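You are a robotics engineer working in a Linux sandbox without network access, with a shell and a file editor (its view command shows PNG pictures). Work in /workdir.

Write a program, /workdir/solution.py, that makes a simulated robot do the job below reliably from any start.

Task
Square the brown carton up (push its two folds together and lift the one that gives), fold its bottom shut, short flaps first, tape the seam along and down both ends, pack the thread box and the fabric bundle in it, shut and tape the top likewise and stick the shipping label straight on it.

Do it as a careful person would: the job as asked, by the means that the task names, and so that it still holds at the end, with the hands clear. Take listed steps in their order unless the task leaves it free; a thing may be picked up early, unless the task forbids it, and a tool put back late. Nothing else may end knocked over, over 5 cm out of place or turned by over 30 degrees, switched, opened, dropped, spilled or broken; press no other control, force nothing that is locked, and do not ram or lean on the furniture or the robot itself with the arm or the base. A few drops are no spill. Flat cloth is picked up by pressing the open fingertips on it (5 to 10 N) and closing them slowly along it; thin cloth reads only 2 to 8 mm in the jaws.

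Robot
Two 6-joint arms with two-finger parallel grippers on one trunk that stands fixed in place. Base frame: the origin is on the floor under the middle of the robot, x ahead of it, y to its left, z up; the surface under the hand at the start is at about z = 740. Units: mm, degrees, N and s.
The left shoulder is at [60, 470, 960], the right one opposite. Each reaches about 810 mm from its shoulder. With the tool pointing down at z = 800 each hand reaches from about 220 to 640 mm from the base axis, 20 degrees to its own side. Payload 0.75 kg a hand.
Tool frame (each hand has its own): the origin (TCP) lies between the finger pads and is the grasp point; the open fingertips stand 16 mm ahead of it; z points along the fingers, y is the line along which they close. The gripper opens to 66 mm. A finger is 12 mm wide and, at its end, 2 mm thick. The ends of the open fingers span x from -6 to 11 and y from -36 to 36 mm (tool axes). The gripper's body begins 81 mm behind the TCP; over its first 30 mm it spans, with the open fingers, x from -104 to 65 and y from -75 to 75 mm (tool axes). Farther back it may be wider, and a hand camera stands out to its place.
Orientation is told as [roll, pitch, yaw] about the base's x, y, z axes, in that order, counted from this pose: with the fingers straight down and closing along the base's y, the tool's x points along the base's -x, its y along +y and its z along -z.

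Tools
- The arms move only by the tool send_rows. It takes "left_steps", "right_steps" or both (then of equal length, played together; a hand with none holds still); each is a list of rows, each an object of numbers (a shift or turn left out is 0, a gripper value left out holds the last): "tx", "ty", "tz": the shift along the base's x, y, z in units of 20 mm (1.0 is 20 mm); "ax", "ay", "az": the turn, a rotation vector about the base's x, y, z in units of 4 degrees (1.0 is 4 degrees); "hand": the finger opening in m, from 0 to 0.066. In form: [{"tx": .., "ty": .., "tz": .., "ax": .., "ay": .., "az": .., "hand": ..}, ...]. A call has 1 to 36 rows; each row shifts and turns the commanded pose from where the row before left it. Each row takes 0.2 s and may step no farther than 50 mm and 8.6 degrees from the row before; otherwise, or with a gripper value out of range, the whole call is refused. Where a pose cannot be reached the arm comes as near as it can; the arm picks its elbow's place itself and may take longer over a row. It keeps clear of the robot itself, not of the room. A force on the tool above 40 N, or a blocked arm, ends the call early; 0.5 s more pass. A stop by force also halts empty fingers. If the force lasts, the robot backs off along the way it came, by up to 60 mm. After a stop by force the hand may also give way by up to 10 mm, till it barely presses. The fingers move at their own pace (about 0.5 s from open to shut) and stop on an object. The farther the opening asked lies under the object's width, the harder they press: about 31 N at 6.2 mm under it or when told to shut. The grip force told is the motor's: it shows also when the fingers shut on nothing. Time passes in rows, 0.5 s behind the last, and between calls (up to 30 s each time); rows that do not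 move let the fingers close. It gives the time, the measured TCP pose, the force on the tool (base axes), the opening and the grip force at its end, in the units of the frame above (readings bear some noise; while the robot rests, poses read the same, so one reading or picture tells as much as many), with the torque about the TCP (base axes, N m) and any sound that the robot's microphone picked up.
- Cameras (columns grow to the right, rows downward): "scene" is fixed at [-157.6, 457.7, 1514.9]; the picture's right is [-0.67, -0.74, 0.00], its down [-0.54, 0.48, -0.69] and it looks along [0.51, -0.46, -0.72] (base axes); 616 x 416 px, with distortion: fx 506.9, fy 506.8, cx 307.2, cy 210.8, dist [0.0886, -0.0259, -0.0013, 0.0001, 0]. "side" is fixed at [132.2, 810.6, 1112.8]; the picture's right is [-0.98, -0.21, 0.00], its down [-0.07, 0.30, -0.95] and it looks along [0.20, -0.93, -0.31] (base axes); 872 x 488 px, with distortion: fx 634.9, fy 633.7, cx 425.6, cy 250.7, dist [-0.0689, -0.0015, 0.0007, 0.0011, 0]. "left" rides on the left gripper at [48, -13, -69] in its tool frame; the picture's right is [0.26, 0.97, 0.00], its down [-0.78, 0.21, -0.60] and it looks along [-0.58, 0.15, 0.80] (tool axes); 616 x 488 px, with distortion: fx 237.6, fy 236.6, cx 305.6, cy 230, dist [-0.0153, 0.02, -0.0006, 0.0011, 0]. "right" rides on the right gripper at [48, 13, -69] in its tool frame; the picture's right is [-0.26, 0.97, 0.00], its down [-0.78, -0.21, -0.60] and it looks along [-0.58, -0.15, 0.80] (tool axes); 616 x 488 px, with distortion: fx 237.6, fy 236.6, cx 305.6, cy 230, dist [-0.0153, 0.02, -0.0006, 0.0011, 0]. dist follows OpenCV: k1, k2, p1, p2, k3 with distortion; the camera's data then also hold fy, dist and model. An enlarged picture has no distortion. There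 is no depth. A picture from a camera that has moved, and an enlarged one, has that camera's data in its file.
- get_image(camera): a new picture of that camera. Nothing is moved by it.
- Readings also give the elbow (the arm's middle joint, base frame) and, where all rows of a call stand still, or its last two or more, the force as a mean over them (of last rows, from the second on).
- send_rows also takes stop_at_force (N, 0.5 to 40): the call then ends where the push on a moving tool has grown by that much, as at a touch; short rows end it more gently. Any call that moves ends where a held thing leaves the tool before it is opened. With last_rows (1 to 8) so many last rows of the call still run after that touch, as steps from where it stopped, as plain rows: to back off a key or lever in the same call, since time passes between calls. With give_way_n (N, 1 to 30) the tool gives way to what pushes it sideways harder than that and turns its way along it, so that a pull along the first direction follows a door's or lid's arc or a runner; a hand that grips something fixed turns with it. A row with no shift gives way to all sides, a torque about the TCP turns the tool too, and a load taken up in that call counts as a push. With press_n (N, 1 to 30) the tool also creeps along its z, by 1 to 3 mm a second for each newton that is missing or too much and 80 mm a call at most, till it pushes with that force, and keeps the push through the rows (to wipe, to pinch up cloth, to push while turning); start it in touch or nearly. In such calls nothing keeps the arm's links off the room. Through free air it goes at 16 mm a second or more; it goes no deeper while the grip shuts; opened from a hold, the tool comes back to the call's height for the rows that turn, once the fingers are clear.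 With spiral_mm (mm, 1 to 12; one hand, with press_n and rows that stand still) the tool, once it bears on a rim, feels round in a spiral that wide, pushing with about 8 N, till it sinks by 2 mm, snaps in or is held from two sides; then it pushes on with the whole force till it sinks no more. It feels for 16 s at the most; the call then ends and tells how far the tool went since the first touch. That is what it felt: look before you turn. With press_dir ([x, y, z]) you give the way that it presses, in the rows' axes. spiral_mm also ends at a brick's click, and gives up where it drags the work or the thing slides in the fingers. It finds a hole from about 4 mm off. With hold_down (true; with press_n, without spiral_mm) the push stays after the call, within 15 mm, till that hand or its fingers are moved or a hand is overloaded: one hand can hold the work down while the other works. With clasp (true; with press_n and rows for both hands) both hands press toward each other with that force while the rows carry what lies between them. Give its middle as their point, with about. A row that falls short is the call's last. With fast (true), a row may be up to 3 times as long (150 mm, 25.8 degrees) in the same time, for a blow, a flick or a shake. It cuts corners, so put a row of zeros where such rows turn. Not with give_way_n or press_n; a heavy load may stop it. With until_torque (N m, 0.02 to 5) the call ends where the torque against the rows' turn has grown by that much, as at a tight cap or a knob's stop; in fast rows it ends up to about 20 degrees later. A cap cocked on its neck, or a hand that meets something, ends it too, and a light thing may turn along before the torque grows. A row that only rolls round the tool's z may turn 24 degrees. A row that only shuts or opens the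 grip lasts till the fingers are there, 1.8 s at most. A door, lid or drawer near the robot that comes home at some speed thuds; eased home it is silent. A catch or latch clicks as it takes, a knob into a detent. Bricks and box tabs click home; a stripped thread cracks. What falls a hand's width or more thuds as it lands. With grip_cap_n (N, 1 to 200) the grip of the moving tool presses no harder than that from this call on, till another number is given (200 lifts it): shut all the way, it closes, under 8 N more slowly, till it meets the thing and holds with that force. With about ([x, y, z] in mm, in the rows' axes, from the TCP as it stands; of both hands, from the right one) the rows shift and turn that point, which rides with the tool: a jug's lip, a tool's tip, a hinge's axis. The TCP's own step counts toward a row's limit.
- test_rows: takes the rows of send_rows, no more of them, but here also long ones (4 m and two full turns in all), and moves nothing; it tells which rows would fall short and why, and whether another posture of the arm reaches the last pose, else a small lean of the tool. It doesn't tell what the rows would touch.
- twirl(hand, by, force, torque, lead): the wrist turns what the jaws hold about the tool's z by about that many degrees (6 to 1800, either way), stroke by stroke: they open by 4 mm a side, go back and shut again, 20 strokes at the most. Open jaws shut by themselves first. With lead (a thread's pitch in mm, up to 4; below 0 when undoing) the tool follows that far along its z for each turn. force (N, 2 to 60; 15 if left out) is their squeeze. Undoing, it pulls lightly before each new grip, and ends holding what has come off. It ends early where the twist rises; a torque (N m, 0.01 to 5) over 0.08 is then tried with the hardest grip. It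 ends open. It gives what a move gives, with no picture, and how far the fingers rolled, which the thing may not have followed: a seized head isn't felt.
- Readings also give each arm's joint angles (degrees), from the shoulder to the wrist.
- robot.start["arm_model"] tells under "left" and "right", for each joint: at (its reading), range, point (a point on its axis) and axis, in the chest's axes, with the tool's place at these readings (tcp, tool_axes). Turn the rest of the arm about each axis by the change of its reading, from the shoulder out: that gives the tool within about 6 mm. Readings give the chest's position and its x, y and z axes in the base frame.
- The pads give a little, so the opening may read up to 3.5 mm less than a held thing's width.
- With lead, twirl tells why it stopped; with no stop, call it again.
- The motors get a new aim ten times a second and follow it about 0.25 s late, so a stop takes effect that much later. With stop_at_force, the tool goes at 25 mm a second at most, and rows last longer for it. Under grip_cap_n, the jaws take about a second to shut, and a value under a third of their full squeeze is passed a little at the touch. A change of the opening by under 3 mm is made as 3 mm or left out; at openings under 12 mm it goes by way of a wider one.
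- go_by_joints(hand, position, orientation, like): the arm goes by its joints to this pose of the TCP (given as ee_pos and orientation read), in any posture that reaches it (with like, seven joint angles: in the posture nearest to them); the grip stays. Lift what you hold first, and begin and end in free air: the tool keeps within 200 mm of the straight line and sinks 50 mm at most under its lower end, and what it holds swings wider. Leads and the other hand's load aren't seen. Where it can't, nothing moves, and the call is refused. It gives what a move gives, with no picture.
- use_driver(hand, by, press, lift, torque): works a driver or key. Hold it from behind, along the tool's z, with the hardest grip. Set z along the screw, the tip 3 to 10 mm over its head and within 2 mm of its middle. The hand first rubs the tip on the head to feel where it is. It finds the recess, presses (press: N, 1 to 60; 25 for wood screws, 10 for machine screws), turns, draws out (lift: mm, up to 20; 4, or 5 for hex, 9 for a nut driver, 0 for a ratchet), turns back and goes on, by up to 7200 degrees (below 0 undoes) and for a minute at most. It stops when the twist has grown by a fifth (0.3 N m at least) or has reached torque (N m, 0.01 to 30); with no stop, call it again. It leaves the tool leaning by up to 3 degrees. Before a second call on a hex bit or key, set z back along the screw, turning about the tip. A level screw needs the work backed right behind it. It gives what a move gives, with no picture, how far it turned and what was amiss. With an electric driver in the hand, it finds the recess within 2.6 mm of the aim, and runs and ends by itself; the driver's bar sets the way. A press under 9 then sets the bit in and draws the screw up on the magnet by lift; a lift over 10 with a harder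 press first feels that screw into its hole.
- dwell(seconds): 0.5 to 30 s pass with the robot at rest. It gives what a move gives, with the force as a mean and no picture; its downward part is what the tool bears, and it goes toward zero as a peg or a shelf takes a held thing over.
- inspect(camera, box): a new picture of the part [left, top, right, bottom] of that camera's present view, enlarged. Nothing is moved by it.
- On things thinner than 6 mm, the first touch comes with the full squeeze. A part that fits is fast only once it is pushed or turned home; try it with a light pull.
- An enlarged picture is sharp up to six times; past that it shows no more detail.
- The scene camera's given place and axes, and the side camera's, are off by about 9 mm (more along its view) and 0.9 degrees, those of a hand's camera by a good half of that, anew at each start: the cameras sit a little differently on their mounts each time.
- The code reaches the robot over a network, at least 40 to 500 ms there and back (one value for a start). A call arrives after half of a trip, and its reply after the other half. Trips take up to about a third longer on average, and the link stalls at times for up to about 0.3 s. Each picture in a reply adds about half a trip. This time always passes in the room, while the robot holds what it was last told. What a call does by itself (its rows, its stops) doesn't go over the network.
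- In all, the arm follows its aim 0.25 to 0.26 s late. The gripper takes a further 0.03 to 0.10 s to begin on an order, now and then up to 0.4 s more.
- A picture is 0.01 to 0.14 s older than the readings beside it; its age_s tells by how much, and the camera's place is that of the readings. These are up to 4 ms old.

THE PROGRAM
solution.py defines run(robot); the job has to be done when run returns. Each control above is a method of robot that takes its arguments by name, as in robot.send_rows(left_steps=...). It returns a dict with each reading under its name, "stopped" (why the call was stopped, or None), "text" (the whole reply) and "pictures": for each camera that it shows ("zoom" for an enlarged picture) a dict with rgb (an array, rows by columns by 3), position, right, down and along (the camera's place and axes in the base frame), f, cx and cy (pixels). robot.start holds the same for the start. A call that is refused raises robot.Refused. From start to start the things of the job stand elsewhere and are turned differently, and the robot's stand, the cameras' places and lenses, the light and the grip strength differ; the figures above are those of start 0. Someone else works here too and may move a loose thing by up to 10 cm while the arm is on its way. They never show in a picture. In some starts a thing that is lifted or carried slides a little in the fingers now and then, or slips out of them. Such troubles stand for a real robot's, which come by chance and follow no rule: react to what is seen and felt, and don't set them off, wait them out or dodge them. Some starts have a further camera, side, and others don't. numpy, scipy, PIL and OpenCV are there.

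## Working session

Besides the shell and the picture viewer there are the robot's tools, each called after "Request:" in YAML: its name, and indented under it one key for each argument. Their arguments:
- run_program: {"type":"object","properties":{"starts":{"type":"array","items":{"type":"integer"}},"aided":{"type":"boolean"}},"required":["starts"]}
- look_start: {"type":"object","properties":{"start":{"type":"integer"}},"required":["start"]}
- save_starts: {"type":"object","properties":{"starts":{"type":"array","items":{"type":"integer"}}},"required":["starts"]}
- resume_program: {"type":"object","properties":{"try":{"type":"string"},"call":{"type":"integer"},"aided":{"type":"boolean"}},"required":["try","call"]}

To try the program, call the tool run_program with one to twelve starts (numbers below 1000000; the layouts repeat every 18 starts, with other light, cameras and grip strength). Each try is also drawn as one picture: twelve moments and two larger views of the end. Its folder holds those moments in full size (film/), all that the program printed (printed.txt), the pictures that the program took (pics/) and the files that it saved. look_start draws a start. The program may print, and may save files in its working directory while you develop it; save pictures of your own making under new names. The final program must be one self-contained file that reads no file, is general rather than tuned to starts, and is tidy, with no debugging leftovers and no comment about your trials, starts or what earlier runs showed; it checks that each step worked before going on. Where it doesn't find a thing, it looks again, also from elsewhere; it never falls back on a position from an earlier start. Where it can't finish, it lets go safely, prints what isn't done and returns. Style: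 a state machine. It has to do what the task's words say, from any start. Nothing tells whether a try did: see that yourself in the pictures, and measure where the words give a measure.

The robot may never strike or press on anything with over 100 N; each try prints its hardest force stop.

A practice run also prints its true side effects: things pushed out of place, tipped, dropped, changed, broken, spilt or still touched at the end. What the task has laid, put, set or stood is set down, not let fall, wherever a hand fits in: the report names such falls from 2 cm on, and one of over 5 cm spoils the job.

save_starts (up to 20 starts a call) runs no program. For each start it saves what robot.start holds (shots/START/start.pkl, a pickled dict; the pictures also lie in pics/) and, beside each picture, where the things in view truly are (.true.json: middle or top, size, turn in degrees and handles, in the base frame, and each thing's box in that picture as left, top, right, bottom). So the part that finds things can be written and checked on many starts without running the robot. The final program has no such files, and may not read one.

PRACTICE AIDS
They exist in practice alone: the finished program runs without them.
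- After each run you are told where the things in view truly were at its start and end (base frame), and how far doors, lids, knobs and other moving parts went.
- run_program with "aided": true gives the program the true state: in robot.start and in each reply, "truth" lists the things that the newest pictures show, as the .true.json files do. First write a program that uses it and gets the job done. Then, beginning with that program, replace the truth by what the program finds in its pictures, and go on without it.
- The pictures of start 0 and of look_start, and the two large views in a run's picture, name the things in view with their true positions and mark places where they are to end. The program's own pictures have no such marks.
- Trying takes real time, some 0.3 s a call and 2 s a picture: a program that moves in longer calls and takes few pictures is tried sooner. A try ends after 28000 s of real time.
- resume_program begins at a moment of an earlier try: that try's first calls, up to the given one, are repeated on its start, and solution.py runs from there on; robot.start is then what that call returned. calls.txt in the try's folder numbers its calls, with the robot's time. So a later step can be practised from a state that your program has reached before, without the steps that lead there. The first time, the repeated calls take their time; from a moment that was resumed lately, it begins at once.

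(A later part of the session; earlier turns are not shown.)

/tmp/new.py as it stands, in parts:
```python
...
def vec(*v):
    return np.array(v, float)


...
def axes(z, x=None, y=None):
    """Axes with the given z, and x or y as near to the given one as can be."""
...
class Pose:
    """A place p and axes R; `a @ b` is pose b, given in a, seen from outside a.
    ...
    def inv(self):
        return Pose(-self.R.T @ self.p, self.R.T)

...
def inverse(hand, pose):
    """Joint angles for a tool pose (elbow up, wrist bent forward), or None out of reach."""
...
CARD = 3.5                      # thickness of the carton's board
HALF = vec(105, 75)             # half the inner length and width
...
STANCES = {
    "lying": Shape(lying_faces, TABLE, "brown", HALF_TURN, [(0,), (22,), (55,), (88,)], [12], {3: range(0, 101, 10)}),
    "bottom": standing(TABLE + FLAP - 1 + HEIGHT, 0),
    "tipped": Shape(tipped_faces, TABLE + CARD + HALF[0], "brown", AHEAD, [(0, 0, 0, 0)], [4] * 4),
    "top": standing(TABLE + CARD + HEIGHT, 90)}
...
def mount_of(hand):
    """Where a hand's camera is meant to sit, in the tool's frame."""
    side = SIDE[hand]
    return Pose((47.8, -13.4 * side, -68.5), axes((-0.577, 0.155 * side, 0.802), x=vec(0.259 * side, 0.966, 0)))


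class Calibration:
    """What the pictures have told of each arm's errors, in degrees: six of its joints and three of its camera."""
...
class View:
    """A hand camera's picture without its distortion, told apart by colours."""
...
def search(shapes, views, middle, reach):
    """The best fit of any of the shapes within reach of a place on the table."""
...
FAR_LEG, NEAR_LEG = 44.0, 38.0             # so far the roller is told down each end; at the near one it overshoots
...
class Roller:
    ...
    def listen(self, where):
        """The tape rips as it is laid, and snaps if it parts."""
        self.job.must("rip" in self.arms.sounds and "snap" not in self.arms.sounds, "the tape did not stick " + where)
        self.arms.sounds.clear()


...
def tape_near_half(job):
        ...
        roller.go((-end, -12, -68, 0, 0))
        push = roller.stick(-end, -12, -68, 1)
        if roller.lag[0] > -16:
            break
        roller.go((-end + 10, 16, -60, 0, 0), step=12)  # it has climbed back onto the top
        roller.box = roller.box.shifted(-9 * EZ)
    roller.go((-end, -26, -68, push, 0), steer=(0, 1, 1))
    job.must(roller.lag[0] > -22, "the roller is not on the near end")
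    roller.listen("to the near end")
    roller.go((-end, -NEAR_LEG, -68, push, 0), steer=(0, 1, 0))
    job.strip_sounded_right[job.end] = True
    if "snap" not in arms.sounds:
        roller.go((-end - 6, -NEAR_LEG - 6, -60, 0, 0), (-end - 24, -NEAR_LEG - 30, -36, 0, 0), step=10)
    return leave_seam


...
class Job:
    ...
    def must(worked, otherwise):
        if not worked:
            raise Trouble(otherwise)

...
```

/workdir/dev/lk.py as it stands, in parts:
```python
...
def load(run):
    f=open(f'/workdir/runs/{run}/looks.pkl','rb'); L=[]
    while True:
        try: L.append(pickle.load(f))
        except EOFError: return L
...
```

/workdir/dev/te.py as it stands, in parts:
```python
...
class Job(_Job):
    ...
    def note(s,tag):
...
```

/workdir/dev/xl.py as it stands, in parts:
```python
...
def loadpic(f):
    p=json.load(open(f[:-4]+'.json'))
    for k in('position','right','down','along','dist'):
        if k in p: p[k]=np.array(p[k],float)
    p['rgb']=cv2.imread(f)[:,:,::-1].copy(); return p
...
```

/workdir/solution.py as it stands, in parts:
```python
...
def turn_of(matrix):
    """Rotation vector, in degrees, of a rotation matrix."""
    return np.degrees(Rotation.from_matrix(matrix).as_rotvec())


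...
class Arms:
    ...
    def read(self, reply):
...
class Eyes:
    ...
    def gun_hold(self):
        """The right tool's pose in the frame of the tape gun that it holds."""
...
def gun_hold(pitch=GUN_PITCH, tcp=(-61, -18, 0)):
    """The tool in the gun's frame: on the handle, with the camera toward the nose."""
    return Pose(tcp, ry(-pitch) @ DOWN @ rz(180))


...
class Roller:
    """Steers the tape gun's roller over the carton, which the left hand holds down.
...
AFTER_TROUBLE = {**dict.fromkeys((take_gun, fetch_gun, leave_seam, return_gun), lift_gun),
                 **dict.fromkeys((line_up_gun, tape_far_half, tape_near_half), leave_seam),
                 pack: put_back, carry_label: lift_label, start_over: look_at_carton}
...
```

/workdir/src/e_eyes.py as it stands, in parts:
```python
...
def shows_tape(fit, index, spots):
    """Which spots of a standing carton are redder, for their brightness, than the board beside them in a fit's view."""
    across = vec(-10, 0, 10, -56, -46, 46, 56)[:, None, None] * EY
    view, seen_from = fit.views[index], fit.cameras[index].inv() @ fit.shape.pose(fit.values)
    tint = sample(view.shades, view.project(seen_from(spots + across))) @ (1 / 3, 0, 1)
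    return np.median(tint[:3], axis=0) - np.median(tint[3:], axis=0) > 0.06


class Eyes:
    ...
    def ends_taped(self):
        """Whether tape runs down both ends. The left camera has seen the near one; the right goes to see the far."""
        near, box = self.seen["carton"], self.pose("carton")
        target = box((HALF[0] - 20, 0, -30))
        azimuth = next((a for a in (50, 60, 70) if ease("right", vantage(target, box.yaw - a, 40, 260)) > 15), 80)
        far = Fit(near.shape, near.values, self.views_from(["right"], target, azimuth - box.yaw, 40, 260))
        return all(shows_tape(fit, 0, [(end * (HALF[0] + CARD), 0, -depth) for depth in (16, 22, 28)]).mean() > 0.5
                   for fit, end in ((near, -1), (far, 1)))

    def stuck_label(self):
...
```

View /tmp/a.png

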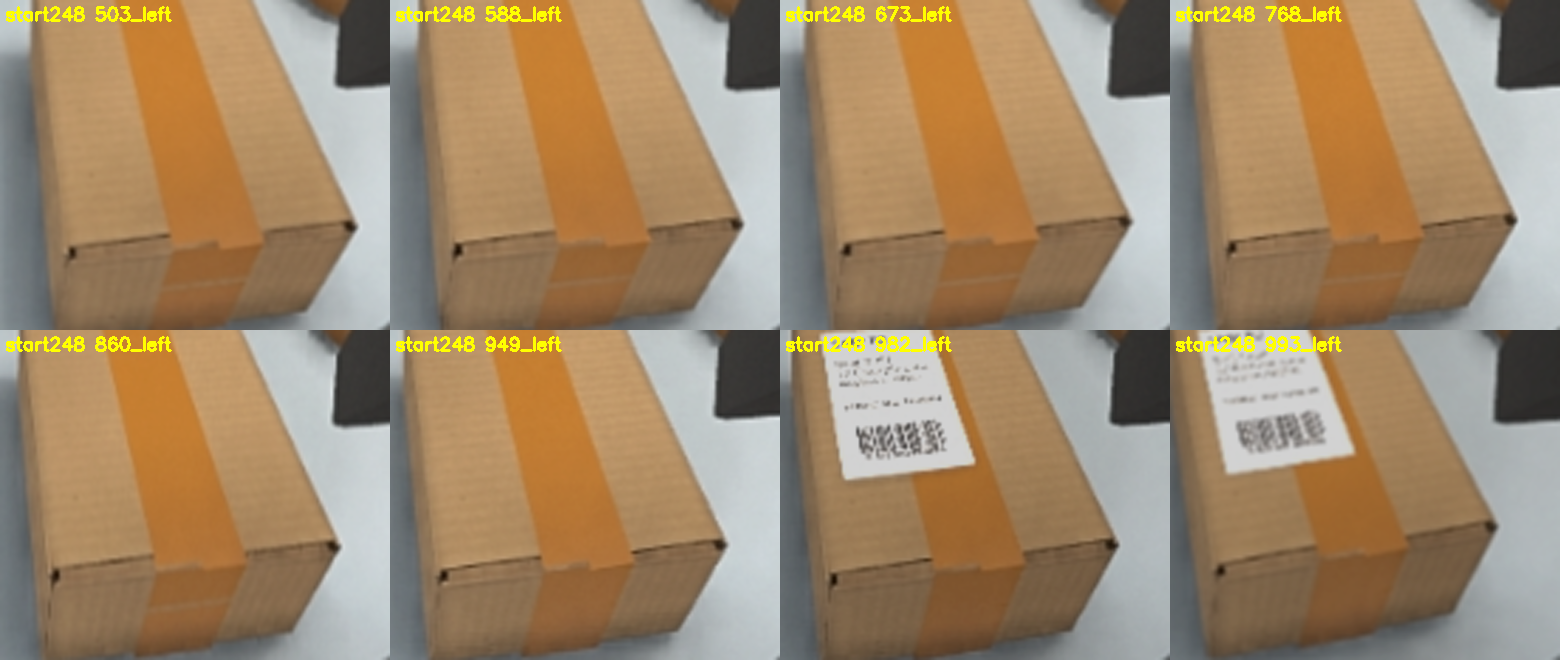

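```bash
cd /workdir && cat dev/build.py; cat dev/bundle_driver.py | head -50
```

```text
"""src/*.py -> one file without the dev notes"""
import glob,re,sys,ast
HEAD=open('/workdir/dev/head.txt').read()
parts=[]
for f in sorted(glob.glob('/workdir/src/*.py')):
    L=[l for l in open(f).read().rstrip('\n').split('\n') if not re.match(r'\s*(job|self)\.note\(|\s*self\.rgb = rgb|\s*self\.tints = ',l)]
    parts.append('\n'.join(L))
src=HEAD+'\n\n\n'.join(parts)+'\n'
ast.parse(src); assert 'note(' not in src
open(sys.argv[1] if len(sys.argv)>1 else '/workdir/solution.py','w').write(src)
print(len(src.split('\n')),'lines; longest',max(map(len,src.split('\n'))))
exec(open('/workdir/dev/ex.py').read())
def run(robot):
    log(); robot=Rec(robot)
    Job.restore=lambda s,r:None; Job.snapshot=lambda s,x:None
    OPT.update(shots=('let go',))
    job=Job(robot)
    job.stances,job.end,job.sealed,job.packed=("top",),"top",{"bottom"},{"thread box"}
    job.splayed={"bottom"}
    job.strip_sounded_right={"bottom":True}
    job.eyes.seen["fabric bundle"]=type('F',(),dict(shape=THINGS["fabric bundle"],values=vec(650,-484,5),views=[],cameras=[]))()
    state=look_at_carton; n=0
    try:
        while state and n<12 and len(job.packed)<2:
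            n+=1; job.note(state)
            try: state=state(job)
            except (Trouble, robot.Refused, ValueError) as t:
                print(state.__name__,t); job.note('trouble'); state=AFTER_TROUBLE.get(state,start_over)
        print(job.undone())
    except Exception: print(traceback.format_exc()[-1200:])
```

```bash
cd /workdir && cat > dev/near_driver.py <<'E'
exec(open('/workdir/good_104.py').read())
_go=Roller.go; ON=[False]
def go(self,*st,**k):
    n=len(self.arms.sounds); _go(self,*st,**k)
    if ON[0]: print('  ',np.round(st[-1]).astype(int).tolist(),'lag',np.round(self.lag).astype(int).tolist(),self.arms.sounds[n:],repr(self.arms.reply.get('heard')))
Roller.go=go
_near=tape_near_half; N=Counter()
class Stop(BaseException): pass
def tape_near_half(job):
    N[job.end]+=1; ON[0]=True; print(job.end,'hold',np.round(job.gun_hold.p).tolist())
    try: return _near(job)
    finally:
        ON[0]=False; print('  hold after',np.round(job.gun_hold.p).tolist(),np.round(turn_of(job.gun_hold.R@gun_hold().R.T)).tolist())
        if N['top']>=2: raise Stop()
AFTER_TROUBLE[tape_near_half]=leave_seam
_run=run
def run(robot):
    try: _run(robot)
    except Stop: pass
E
cp dev/near_driver.py solution.py
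```

```text
(no output)
```

Request:
resume_program:
  try: "104_start248"
  call: 1

```text
start 248: the program ran to its end; ended at 971 s after 497 calls; force stops 0; side effects: none; picture: runs/105_start248/film.png
truly, at the start (base frame, mm): brown carton middle [379.0, 52.0, 742.0], turned -75.0 degrees; thread box middle [523.0, 310.0, 762.0], turned -128.0 degrees; brown carton inside top [335.0, 40.0, 818.0], turned -75.0 degrees; fabric bundle middle [493.0, -507.0, 759.0], turned 6.0 degrees; shipping label middle [662.0, 246.0, 815.0], turned -72.0 degrees; brown carton back bottom flap middle [331.0, -116.0, 751.0], turned to 0.0 degrees (shut 90.0, open 0.0); brown carton back wall middle [417.0, -93.0, 751.0], turned to 178.0 degrees (shut 90.0, open 0.0); brown carton right bottom flap middle [342.0, -144.0, 744.0], turned to -0.0 degrees (shut 90.0, open 0.0); brown carton right wall middle [425.0, -123.0, 744.0], turned to 2.0 degrees (shut 90.0, open 0.0); brown carton left wall middle [371.0, 81.0, 748.0], turned to 2.0 degrees (shut 90.0, open 0.0); brown carton left top flap middle [453.0, 102.0, 748.0], turned to 0.0 degrees (shut 90.0, open 0.0); brown carton front bottom flap middle [293.0, 29.0, 742.0], turned to 0.0 degrees (shut 90.0, open 0.0); brown carton left bottom flap middle [289.0, 59.0, 748.0], turned to 0.0 degrees (shut 90.0, open 0.0); brown carton back top flap middle [503.0, -71.0, 751.0], turned to 0.0 degrees (shut 90.0, open 0.0); brown carton front top flap middle [464.0, 74.0, 742.0], turned to 0.0 degrees (shut 90.0, open 0.0); brown carton right top flap middle [507.0, -101.0, 744.0], turned to -0.0 degrees (shut 90.0, open 0.0)
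truly, at the end (base frame, mm): brown carton middle [389.0, -118.0, 792.0], turned 160.0 degrees; thread box middle [398.0, -87.0, 769.0], turned 162.0 degrees; brown carton inside top [416.0, -46.0, 748.0], turned 160.0 degrees; fabric bundle middle [427.0, -4.0, 766.0], turned -20.0 degrees; shipping label middle [430.0, -21.0, 845.0], turned -110.0 degrees; brown carton front top flap middle [402.0, -83.0, 843.0], turned to 90.2 degrees (shut 90.0, open 0.0); brown carton right top flap middle [353.0, -24.0, 839.0], turned to 90.0 degrees (shut 90.0, open 0.0); brown carton back top flap middle [433.0, -12.0, 843.0], turned to 90.3 degrees (shut 90.0, open 0.0); brown carton right wall middle [318.0, -10.0, 792.0], turned to 91.7 degrees (shut 90.0, open 0.0); brown carton left top flap middle [483.0, -70.0, 839.0], turned to 90.0 degrees (shut 90.0, open 0.0); brown carton back wall middle [447.0, 24.0, 792.0], turned to 88.3 degrees (shut 90.0, open 0.0); brown carton front bottom flap middle [402.0, -83.0, 742.0], turned to 90.0 degrees (shut 90.0, open 0.0); brown carton left wall middle [518.0, -84.0, 792.0], turned to 91.7 degrees (shut 90.0, open 0.0); brown carton back bottom flap middle [433.0, -12.0, 742.0], turned to 90.0 degrees (shut 90.0, open 0.0); brown carton left bottom flap middle [483.0, -70.0, 745.0], turned to 89.7 degrees (shut 90.0, open 0.0)
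truly, parts that move: brown carton back bottom flap turns from 90 (shut) to 0 (open) degrees: 0 at the start, -49.1 to 90.3 on the way, 90 at the end; brown carton back wall turns from 90 (shut) to 0 (open) degrees: 178 at the start, 45 to 178 on the way, 88.3 at the end; brown carton right bottom flap turns from 90 (shut) to 0 (open) degrees: -0 at the start, -17.6 to 139.4 on the way, 89.7 at the end; brown carton right wall turns from 90 (shut) to 0 (open) degrees: 2 at the start, 2 to 135 on the way, 91.7 at the end; brown carton left wall turns from 90 (shut) to 0 (open) degrees: 2 at the start, 2 to 135 on the way, 91.7 at the end; brown carton left top flap turns from 90 (shut) to 0 (open) degrees: 0 at the start, 0 to 119.6 on the way, 90 at the end; brown carton front bottom flap turns from 90 (shut) to 0 (open) degrees: 0 at the start, -71.1 to 90.3 on the way, 90 at the end; brown carton left bottom flap turns from 90 (shut) to 0 (open) degrees: 0 at the start, -20.4 to 132.7 on the way, 89.7 at the end
bottom hold [-59.0, -18.0, -1.0]
   [-8, 12, -15, -1, -12] lag [-1, -1, 0] ['rip'] 'rip'
   [-40, 12, -17, -1, -12] lag [0, 0, 0] ['rip'] 'rip'
   [-72, 12, -20, -1, -12] lag [3, 2, -1] ['rip'] 'rip'
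   [-96, 12, -25, -1, -12] lag [-1, -2, 0] ['rip'] 'rip'
   [-105, 12, -30, 0, 0] lag [-1, -2, -1] [] None
   [-130, -12, -66, 0, 0] lag [-1, -3, -3] [] None
   [-126, -12, -68, 0, 0] lag [1, 1, 1] [] None
   [-120, -12, -68, 0, 0] lag [1, -2, 1] [] None
   [-120, -12, -68, 5, 0] lag [-1, 2, -1] ['rip'] 'rip'
   [-120, -26, -68, 6, 0] lag [-3, 2, -4] ['rip'] 'rip'
   [-120, -38, -68, 6, 0] lag [-3, 0, 0] ['rip'] 'rip'
   [-144, -68, -36, 0, 0] lag [-1, -5, 6] [] None
  hold after [-61.0, -18.0, -0.0] [0.0, 3.0, 0.0]
top hold [-58.0, -18.0, -2.0]
   [-8, 12, -15, -1, -12] lag [1, 0, 0] ['rip'] 'rip'
   [-40, 12, -17, -1, -12] lag [-1, -1, 0] ['rip'] 'rip'
   [-72, 12, -20, -1, -12] lag [2, 0, -1] ['rip'] 'rip'
   [-96, 12, -25, -1, -12] lag [-1, -2, -1] ['rip'] 'rip'
   [-105, 12, -30, 0, 0] lag [1, -3, -10] [] None
   [-130, -12, -66, 0, 0] lag [-2, 0, -2] [] None
   [-126, -12, -68, 0, 0] lag [0, -1, -1] [] None
   [-120, -12, -68, 0, 0] lag [1, 0, 2] [] None
   [-120, -12, -68, 5, 0] lag [-1, 2, 1] ['rip'] 'rip'
   [-120, -26, -68, 6, 0] lag [-3, 3, -2] ['rip'] 'rip'
   [-120, -38, -68, 6, 0] lag [-5, 2, 0] ['rip'] 'rip'
   [-144, -68, -36, 0, 0] lag [1, -6, 6] [] None
  hold after [-62.0, -18.0, -2.0] [0.0, 2.0, 0.0]
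Done.
```

```bash
cd /workdir && cp good_104.py solution.py
```

```text
(no output)
```

```bash
cd /workdir && uptime && cat > /tmp/e.py <<'E'
import sys; sys.path.insert(0,'/workdir/dev'); from sub import sub
sub('h_tape.py','''    roller.listen("to the near end")
    roller.go((-end, -NEAR_LEG, -68, push, 0), steer=(0, 1, 0))
    job.note("wall")
    job.strip_sounded_right[job.end] = True
    if "snap" not in arms.sounds:
        roller.go((-end - 6, -NEAR_LEG - 6, -60, 0, 0), (-end - 24, -NEAR_LEG - 30, -36, 0, 0), step=10)
''','''    job.must("snap" not in arms.sounds[:-1], "the tape parted on the near end")
    job.strip_sounded_right[job.end] = True  # the pictures will tell whether it reaches far enough down
    if "snap" not in arms.sounds:
        roller.go((-end, -NEAR_LEG, -68, push, 0), steer=(0, 1, 0))
    job.note("wall")
    if "snap" not in arms.sounds:
        roller.go((-end - 6, -NEAR_LEG - 6, -60, 0, 0), (-end - 24, -NEAR_LEG - 30, -36, 0, 0), step=10)
''')
sub('e_eyes.py','''        return all(shows_tape(fit, 0, [(end * (HALF[0] + CARD), 0, -depth) for depth in (16, 22, 28)]).mean() > 0.5
                   for fit, end in ((near, -1), (far, 1)))
''','''        return all(shows_tape(fit, 0, [(end * (HALF[0] + CARD), 0, -depth) for depth in depths]).mean() > 0.5
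                   for fit, end, depths in ((near, -1, (24, 30, 36)), (far, 1, (16, 22, 28))))
''')
E
python3 /tmp/e.py; python3 dev/build.py /tmp/new.py; cat dev/legs.py | head -40
```

```text
 06:34:56 up 21:04,  0 users,  load average: 0.01, 0.03, 0.04
2100 lines; longest 125
"""legs.py globs: both end walls of the finished carton, rectified (ticks every 10 mm from the top and the bottom)"""
import sys,glob,os,json
sys.path.insert(0,'/workdir/dev'); from xl import loadpic
exec(open('/workdir/good_097.py').read())
from multiprocessing import Pool
def wall(f,hand,end):
    p=loadpic(f); read=Pose(p['position'],axes(p['along'],x=vec(*p['right'])))@mount_of(hand).inv()
    v=View(p,hand,66,inverse(hand,read),Calibration()); S=copy(STANCES['top']); S.usual=[(90,90,90,90,90)]; S.ranges={}
    fit=search([S],[v],vec(425,-42,800),90); B=fit.cameras[0].inv()@S.pose(fit.values)
    ys,zs=np.meshgrid(np.arange(-50,50,0.5),np.arange(8,-110,-0.5)); P=np.dstack([0*ys+end*108.5,ys*end,zs])
    rgb=cv2.undistort(p['rgb'],np.array([[p['f'],0,p['cx']],[0,p['fy'],p['cy']],[0,0,1]]),p['dist'],None,np.array([[p['f'],0,p['cx']],[0,p['f'],p['cy']],[0,0,1]]))
    im=sample(rgb.astype(np.float32),v.project(B(P))); im=im*(150/np.median(im[30:200,:,0])); g=im.mean(2,keepdims=True)
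    im=np.clip(g+1.5*(im-g),0,255).astype(np.uint8)
    for k in range(0,101,10): r=int((8-3.5+k)*2); cv2.line(im,(0,r),(22 if k%50==0 else 10,r),(255,255,255),1)
    cv2.putText(im,f.split('/')[-3][9:]+(' far' if end>0 else ' near'),(60,14),0,0.5,(0,255,255),1); return im
def one(d):
    fs=sorted(glob.glob(d+'/pics/*.png'),key=lambda f:int(os.path.basename(f).split('_')[0]))
    J=lambda f: json.load(open(f[:-4]+'.json'))
    far=[f for f in fs if f.endswith('_right.png') and J(f)['along'][1]>0.6 and J(f)['position'][0]>480 and J(f)['position'][1]>-380 and 920<J(f)['position'][2]<1030]
    return np.hstack([wall([f for f in fs if f.endswith('_left.png')][-1],'left',-1),wall(far[-1],'right',1)])
D=sorted(sum((glob.glob('/workdir/runs/'+g) for g in sys.argv[1:]),[]))
ims=Pool(4).map(one,D); ims+=[0*ims[0]]*(-len(ims)%4)
cv2.imwrite('/tmp/a.png',np.vstack([np.hstack(ims[i:i+4]) for i in range(0,len(ims),4)])[:,:,::-1])
```

```bash
cd /workdir && cat > /tmp/p.py <<'E'
import sys,glob,os,json
os.environ['OMP_NUM_THREADS']='1'; os.environ['OPENBLAS_NUM_THREADS']='1'
sys.path.insert(0,'/workdir/dev'); from xl import loadpic
exec(open('/tmp/new.py').read()); cv2.setNumThreads(1)
from multiprocessing import Pool
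num=lambda f:int(os.path.basename(f).split('_')[0])
J=lambda f: json.load(open(f[:-4]+'.json'))
def one(a):
    f,k=a; hand='left'
    p=loadpic(f); read=Pose(p['position'],axes(p['along'],x=vec(*p['right'])))@mount_of(hand).inv()
    v=View(p,hand,66,inverse(hand,read),Calibration()); S=copy(STANCES['bottom' if k==0 else 'top']); S.usual=[(90,90,90,90,90)]; S.ranges={}
    fit=search([S],[v],vec(415,-42,800),80)
    return f.split('/')[3][4:]+' '+'bt'[k>0]+' %.2f '%fit.found+''.join('#' if t else '.' for t in shows_tape(fit,0,[(-108.5,0,-d) for d in range(6,67,6)]))
A=[]
for d in sorted(glob.glob('/workdir/runs/10[024]_start*')):
    fs=sorted(glob.glob(d+'/pics/*.png'),key=num)
    far=[f for f in fs if f.endswith('_right.png') and J(f)['along'][1]>0.6 and J(f)['position'][0]>450 and J(f)['position'][1]>-380 and 920<J(f)['position'][2]<1100 and J(f)['along'][0]<0]
    for k,f in enumerate(far):
        A.append(([g for g in fs if g.endswith('_left.png') and num(g)<num(f)][-1],int(J(f)['position'][2]<1010)))
A.append(('/workdir/runs/104_start248/pics/503_left.png',1))
R=Pool(2).map(one,A)
for i in range(0,len(R),3): print('   '.join(R[i:i+3]))
E
time python3 /tmp/p.py
```

```text
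start220 b 0.72 ###########   start220 t 0.95 ###########   start221 b 0.94 ##########.
start221 t 0.96 ###########   start223 b 0.78 ###########   start223 t 0.94 ###########
start236 b 0.91 ##########.   start236 t 0.92 ###########   start237 b 0.88 ##########.
start237 t 0.97 ###########   start255 b 0.88 ###########   start222 b 0.83 ##########.
start222 t 0.95 ###########   start224 b 0.82 #########..   start224 t 0.93 ###########
start225 b 0.89 ##########.   start225 t 0.97 ###########   start226 b 0.88 ###########
start226 t 0.96 ###########   start227 b 0.88 ##########.   start227 t 0.96 ###########
start228 b 0.87 #######....   start228 t 0.95 ###########   start235 b 0.81 ##########.
start235 t 0.96 ###########   start238 b 0.77 ###########   start238 t 0.96 ###########
start246 b 0.81 ##########.   start246 t 0.94 ###########   start247 b 0.87 #########..
start247 t 0.95 ###########   start248 b 0.88 ##########.   start248 t 0.93 ###########
start249 b 0.85 ###########   start249 t 0.94 ###########   start248 t 0.91 ###########
real	0m7.696s
user	0m12.702s
sys	0m0.421s
```

```bash
cd /workdir && cat dev/t4.py; cat dev/dry.py | head -60; cat src/f_open.py
```

```text
exec(open('/workdir/dev/dry.py').read())
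j=DryJob(); Q=len(sys.argv)>1; holds_gun=lambda job: True
j.put('tape gun',452,-366,9); j.put('thread box',401,275,-87); j.put('fabric bundle',568,-511,-1); j.put('label',611,275,0)
def step(key,*v,skip='',n=1):
    j.put(key,*v); s=dry(j,look_at_carton,quiet=True) if 0 else look_at_carton(j)
    for _ in range(n): s=dry(j,s,skip=skip,quiet=Q)
step('lying',445,40,-20,2); step('lying',430,22,0,2); step('lying',430,12,0,22); step('lying',430,-60,0,88)
step('bottom',385,0,-90,88,0,0,-5,-5)
for end,x,y in(('bottom',396,-50),('top',418,-42)):
    if end=='top': step('tipped',452,-28,-3,0,0,0,0); step('top',402,-30,-4,90,0,0,0,0); step(end,x,y,-23,88,-22,-32,-5,-5,skip='TF');step(end,x,y,-23,88,-22,-32,-5,-5,skip='TF')
    step(end,x,y,-23,88,-22,-32,-5,-5); step(end,x,y,-23,88,-22,-32,76,76); step(end,x-80,y+50,-10,88,53,53,80,80); step(end,x+30,y+20,-3,88,53,53,80,80); step(end,x,y,-23,88,53,53,80,80);  j.put(end,x,y,-23,90,90,90,90,90)
    dry(j,hand_over,quiet=Q); dry(j,take_gun,skip='G',quiet=Q); dry(j,line_up_gun,quiet=Q); dry(j,tape_far_half,quiet=Q); dry(j,tape_near_half,quiet=Q); dry(j,leave_seam,quiet=Q); dry(j,return_gun,skip='G',quiet=Q)
    step(end,x,y,-23,90,90,90,90,90,skip='F',n=1+3*(end=="top"))
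WORLD['stuck']=label_place(j.box); step('top',x,y,-23,90,90,90,90,90); print(look_at_carton(j),j.undone())
"""dry run: perfect robot, nominal eyes; prints ease / clearances per state"""
exec(open('/workdir/dev/obst.py').read())
class DryRobot:
    class Refused(Exception): pass
    def __init__(s): s.start=pickle.load(open('/workdir/shots/0/start.pkl','rb')); s._n=0
    def dwell(s,seconds): pass
class Always(list):
    def __contains__(s,x): return x=='rip' or (x=='snap' and s.cut)
    cut=False
class DryArms(Arms):
    def play(s,paths,grips=None,**o):
        n=max(map(len,paths.values()))
        for h,g in (grips or {}).items(): s.opening[h]=max(g,s.held)
        for i in range(n):
            for h,p in paths.items(): s.aim[h]=s.at[h]=p[min(i,len(p)-1)]
            s.trace.append((dict(s.aim),dict(s.opening),set(paths),s.tag))
        s.time+=0.2*n+0.9; return True
    def feel(s,*a,**k): s.time+=5; return True
class FakeFit:
    found=1; change=np.zeros(40); covariance=np.eye(40); views=cameras=[]
    def __init__(s,key,values): s.shape={**STANCES,**THINGS}[key]; s.values=vec(*values)
    def in_sight(s): return 1
WORLD={}
def search(shapes,views,middle,reach):
    k=skey(shapes[0]); return WORLD['carton' if k in STANCES else k]
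class DryEyes(_Eyes):
    def view(s,h): pass
    def again(s,name,hands): return s.pose(name)
    def gun_hold(s): return gun_hold()
    def gun_error(s,*a): return np.zeros(3)
    def seam_taped(s): return 1
    def ends_taped(s): return True
    def stuck_label(s): return WORLD.get('stuck')
    def shows_inside(s,n): return True
class DryJob(_Job):
    def __init__(s,**kw):
        _Job.__init__(s,DryRobot()); s.eyes=DryEyes(s.robot,s.arms); s.arms.__class__=DryArms; a=s.arms; a.trace=[]; a.time=0; a.tag=''; a.held=0; a.sounds=Always(); s.__dict__.update(kw)
    def must(s,*a): pass
    def note(s,t): s.arms.tag=t
    def put(s,key,*values):
        WORLD['carton' if key in STANCES else key]=FakeFit(key,values)
        if key in STANCES: s.stances=(key,)
def dry(job,state,skip=(),below=15,things=None,quiet=False):
    a=job.arms; a.trace=[]; a.time=0; a.tag='^'; nxt=state(job); O={k:v for k,v in (things or obstacles()).items() if not any(k.startswith(x) for x in skip)}
    E={}; C={}; D=(999,'')
    for aims,op,moved,tag in a.trace[::2]:
        for h in moved:
            e=ease(h,aims[h]); E[h[0]]=min(E.get(h[0],(99,'')),(int(e),tag))
            if not quiet and (aims[h](HAND_OUTLINE)[:,2].min()<860 or aims[h].p[0]>520):
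                for k,v in clear(h,aims[h],O,op[h],False,below).items(): C[h[0]+k]=min(C.get(h[0]+k,(99,'')),(v,tag))
        if not quiet: D=min(D,(hands_apart(aims['left'],aims['right'],op['left'],op['right']),tag))
    print(state.__name__,'->',nxt and nxt.__name__,'t',int(a.time),'ease',E,*(() if quiet else ('apart',D,C)))
    return nxt
# ---------------------------------------------------------------- squaring the carton up

LEFT_FOLD = HALF[0] + 2.0  # the flat carton's edges, in its lying frame
RIGHT_FOLD = -HALF[0] - 2 * HALF[1] - 2.0
# A push opens the carton only if the fingertips' edges meet the folds level with the creases.
SQUEEZES = ((16, 20, 18), (17, 16, 22), (15, 25, 24))  # the left hand's lean, the right one's roll, the push


def right_corner(wall):
    """Where the right fold is, in the lying frame, with the short walls raised by this angle."""
    return vec(0, -HALF[0] - 2 * HALF[1] * cos(wall), CARD + 2 * HALF[1] * sin(wall))


def next_when_lying(job):
    """The state that follows for a carton that lies on a long wall."""
    if job.wall > 8:
        return stand_tube if job.wall > 83 else square_up
    if not job.opening_place:  # the hands beside the carton have to stay short of the label's feeder and the roll of tape
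        label, gun = job.eyes.thing("label", "left", closely=False), job.eyes.thing("tape gun", "right", closely=False)
        job.opening_place = flat_pose(np.clip(min(label.p[0] - 112, gun(HUB)[0] - 100), 372, 430), 22, 0)
    return snap_open if max(job.box.gap(job.opening_place) / vec(17, 7)) < 1 else place_flat


def place_flat(job):
    """Drags the flat carton under both hands' fingertips to where there is room to open it."""
    arms, goal = job.arms, job.opening_place
    middle = Pose((0, -HALF[1], 0))

    def finger(hand, pose, height=0.0, push=0.0):
        spot = (pose @ middle)((0, 115 * SIDE[hand], 9 + height))
        return tool(spot, leaning(vec(-0.5, SIDE[hand], 0), 16, -EX)).pushing(-push * EZ)

    lying = job.approach("carton", lambda: {h: finger(h, job.box, 30) for h in HANDS}, dict.fromkeys(HANDS, 0))
    start, end = lying @ middle, goal @ middle
    way = [Pose(start.toward(end, min(1, 2 * s)).p, start.toward(end, s).R) @ middle.inv() for s in np.linspace(0, 1, 9)]
    job.must(arms.move({h: [finger(h, lying), finger(h, lying, push=5)] for h in HANDS}, step=9),
             "met something over the carton")
    job.note("pressed")
    job.must(arms.move({h: [finger(h, pose, push=5) for pose in way] for h in HANDS}, step=12), "could not drag the carton")
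    job.note("dragged")
    arms.move({h: [finger(h, goal), finger(h, goal, 40)] for h in HANDS})
    return look_at_carton


def snap_open(job):
    """Pushes the two folds together and lifts the right one, which gives, until the walls rise."""
    arms = job.arms
    lean, roll, hardest = SQUEEZES[job.retries % len(SQUEEZES)]
    edges = {"left": (-3.3, 0, TIP), "right": (-3.3, -20, TIP)}

    def beside():
        """The right hand is open and rolled: with its outer fingertip on the table, the inner one is at the crease."""
        return {"left": job.box @ tool((0, LEFT_FOLD + 12, 29), leaning(EY, lean, EY), edges["left"]),
                "right": job.box @ tool((0, RIGHT_FOLD - 13, 34), leaning(-EY, 19, -EY) @ rz(-roll), edges["right"])}

    lying = job.approach("carton", beside, {"left": 0, "right": 36})
    across = lying.R[:, 1]
    arms.shift(dict.fromkeys(HANDS, -16 * EZ), step=8)
    job.must(arms.feel(dict.fromkeys(HANDS, -EZ), 30), "did not feel the table")
    job.note("down")
    spare = (arms.at["left"](edges["left"]) - arms.at["right"](edges["right"])) @ across - (LEFT_FOLD - RIGHT_FOLD) - 3
    left, right = arms.aim["left"], arms.aim["right"]
    arms.move({"left": [left.shifted(up * EZ - inward * across) for up, inward in ((4, 0), (1, 1), (0.5, 4), (0.5, spare))],
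               "right": [right.pushing(-6 * EZ)] * 4}, step=4)
    job.must(arms.feel({"left": -across}, 32, 4), "did not feel the folds")
    job.note("in")
    left, right = arms.aim["left"].shifted(-0.5 * EZ), right.shifted(-arms.lead("right")[2] * EZ)

    def squeeze(stations, **options):
        """Takes the right fold to these angles of the walls with these pushes; the left hand leans out of their way."""
        leans = [np.interp(wall, (35, 62), (0, 24 - lean)) for wall, _ in stations]
        holding = [left.turned(-more * lying.R[:, 0], left((8, 0, TIP))).pushing(-0.7 * push * across - 5 * EZ)
                   for more, (_, push) in zip(leans, stations)]
        lifting = [right.shifted(lying.R @ (right_corner(wall) - right_corner(0)))
                   .pushing(push * across - 4 * (wall == 0) * EZ) for wall, push in stations]
        return arms.move({"left": holding, "right": lifting}, **options)

    job.must(squeeze(((0, 3), (0, 9), (4.2, 13), (4.2, hardest), (4.5, hardest)), rows=3), "the folds do not give")
    job.note("snap")
    job.must(squeeze(((9, hardest - 2), (16, 11), (25, 8), (35, 7)), step=9), "the folds do not give")
    job.note("35")
    highest = 63 if arms.lead("right") @ across < 6 else 35
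    job.must(squeeze([(wall, 6) for wall in range(35, highest + 1, 4)], step=14), "the walls do not rise")
    job.note("70")
    squeeze([(wall, 2 - (highest - wall) / 12) for wall in range(highest - 11, 7, -11)], step=22)
    arms.shift({"left": 10 * across + 50 * EZ, "right": -15 * across + 60 * EZ})
    return look_at_carton


def square_up(job):
    """Bends the walls far past upright, so that they spring back to square."""
    arms = job.arms
    level = dict.fromkeys(HANDS, 0.0)  # how much higher than seen each hand has felt its support

    def slid(wall):
        """The carton goes to the right as it narrows, which makes room for the left hand."""
        room = np.clip(job.box.p[1] + 80, 0, 2 * HALF[1] * (cos(job.wall) - cos(np.clip(wall, job.wall, max(job.wall, 75)))))
        return job.box @ Pose((0, -room, 0))

    def corner(wall, push=0.0, down=0.0, height=0.0, gap=0.0):
        """The open right hand astride the upper right corner, one fingertip on the top."""
        reach = WIDE / cos(20) if wall < 70 else WIDE * (cos(20) + sin(20) * cos(wall) / sin(wall))
        spot = right_corner(wall) + (0, reach - CARD * sin(wall) - gap, CARD + level["right"] + height)
        return (slid(wall) @ tool(spot, leaning(-EY, 20, -EX), (2, WIDE / 2, TIP))).pushing(job.box.R @ (0, push, -down))

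    def blocking(wall, gap=0.0, height=2.0):
        """The left fingertips at the foot of the left wall, which keep the carton from sliding."""
        lean, lift = np.interp(wall, (40, 88), (15, 44)), np.interp(wall, (45, 70), (0, 4))
        pose = slid(wall) @ tool((0, LEFT_FOLD + 3 + gap, level["left"] + height + lift),
                                 leaning(EY, lean, -EX), (2, 0, TIP))
        return pose.pushing(-np.clip(wall / 20, 1, 4) * (gap == 0) * job.box.R[:, 1])

    lying = job.approach("carton", lambda: {"left": blocking(job.wall, 14, 30),
                                            "right": corner(job.wall, height=26, gap=20)}, {"left": 0})
    first = job.wall
    job.must(arms.move({"left": blocking(first, 12, 6), "right": corner(first, height=9, gap=20)}, step=8),
             "met something beside the carton")
    job.must(arms.feel({"left": -EZ}, 27), "did not feel the table")
    level["left"] = arms.aim["left"].p[2] - blocking(first, 12, 0).p[2]
    arms.move({"left": [blocking(first, 12, 8), blocking(first, 8, 3)]}, step=4)
    job.note("under")
    walls = np.linspace(first, 92, 16)
    rising = [corner(a, np.interp(a, (20, 60), (1, 3)), 0, 9) for a in walls]
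    job.must(arms.move({"left": [blocking(a) for a in walls], "right": rising}, step=12, spin=4), "the walls do not rise")
    job.note("86")
    job.must(arms.feel({"right": -EZ}, 27), "did not feel the carton's top")
    level["right"] = arms.aim["right"].p[2] - corner(92).p[2]
    job.must(arms.move({"left": blocking(90), "right": corner(97, 4, 17)}, step=4), "the walls do not rise")
    job.note("90")
    away = [blocking(90, 14, 14), blocking(90, 30, 50), blocking(40, 90, 170).shifted(slid(90).p - slid(40).p)]
    job.must(arms.move({"left": away}, step=16), "the left hand is caught")
    job.note("left gone")
    job.must(arms.move({"right": [corner(a, 3, np.interp(a, (100, 135), (17, 10))) for a in range(100, 136, 5)]}, step=8),
             "the walls do not bend")
    job.robot.dwell(seconds=3)
    job.note("135")
    arms.move({"right": [corner(a, height=9, gap=5) for a in range(130, 79, -10)]}, step=14)
    arms.shift({"right": lying.R @ (0, -40, 50)})
    return look_at_carton


def stand_tube(job):
    """Stands the square tube up with its bottom flaps on top."""
    goal = flat_pose(np.clip(job.box.p[0] - 22, 345, 385), 0, 0)
    job.stances = ("lying", "bottom")
    stand_up(job, side_flap_holds(HALF[0], 39, 30, 19), HEIGHT / 2 + FLAP, HALF[1] + CARD, goal)
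    return look_at_carton
```

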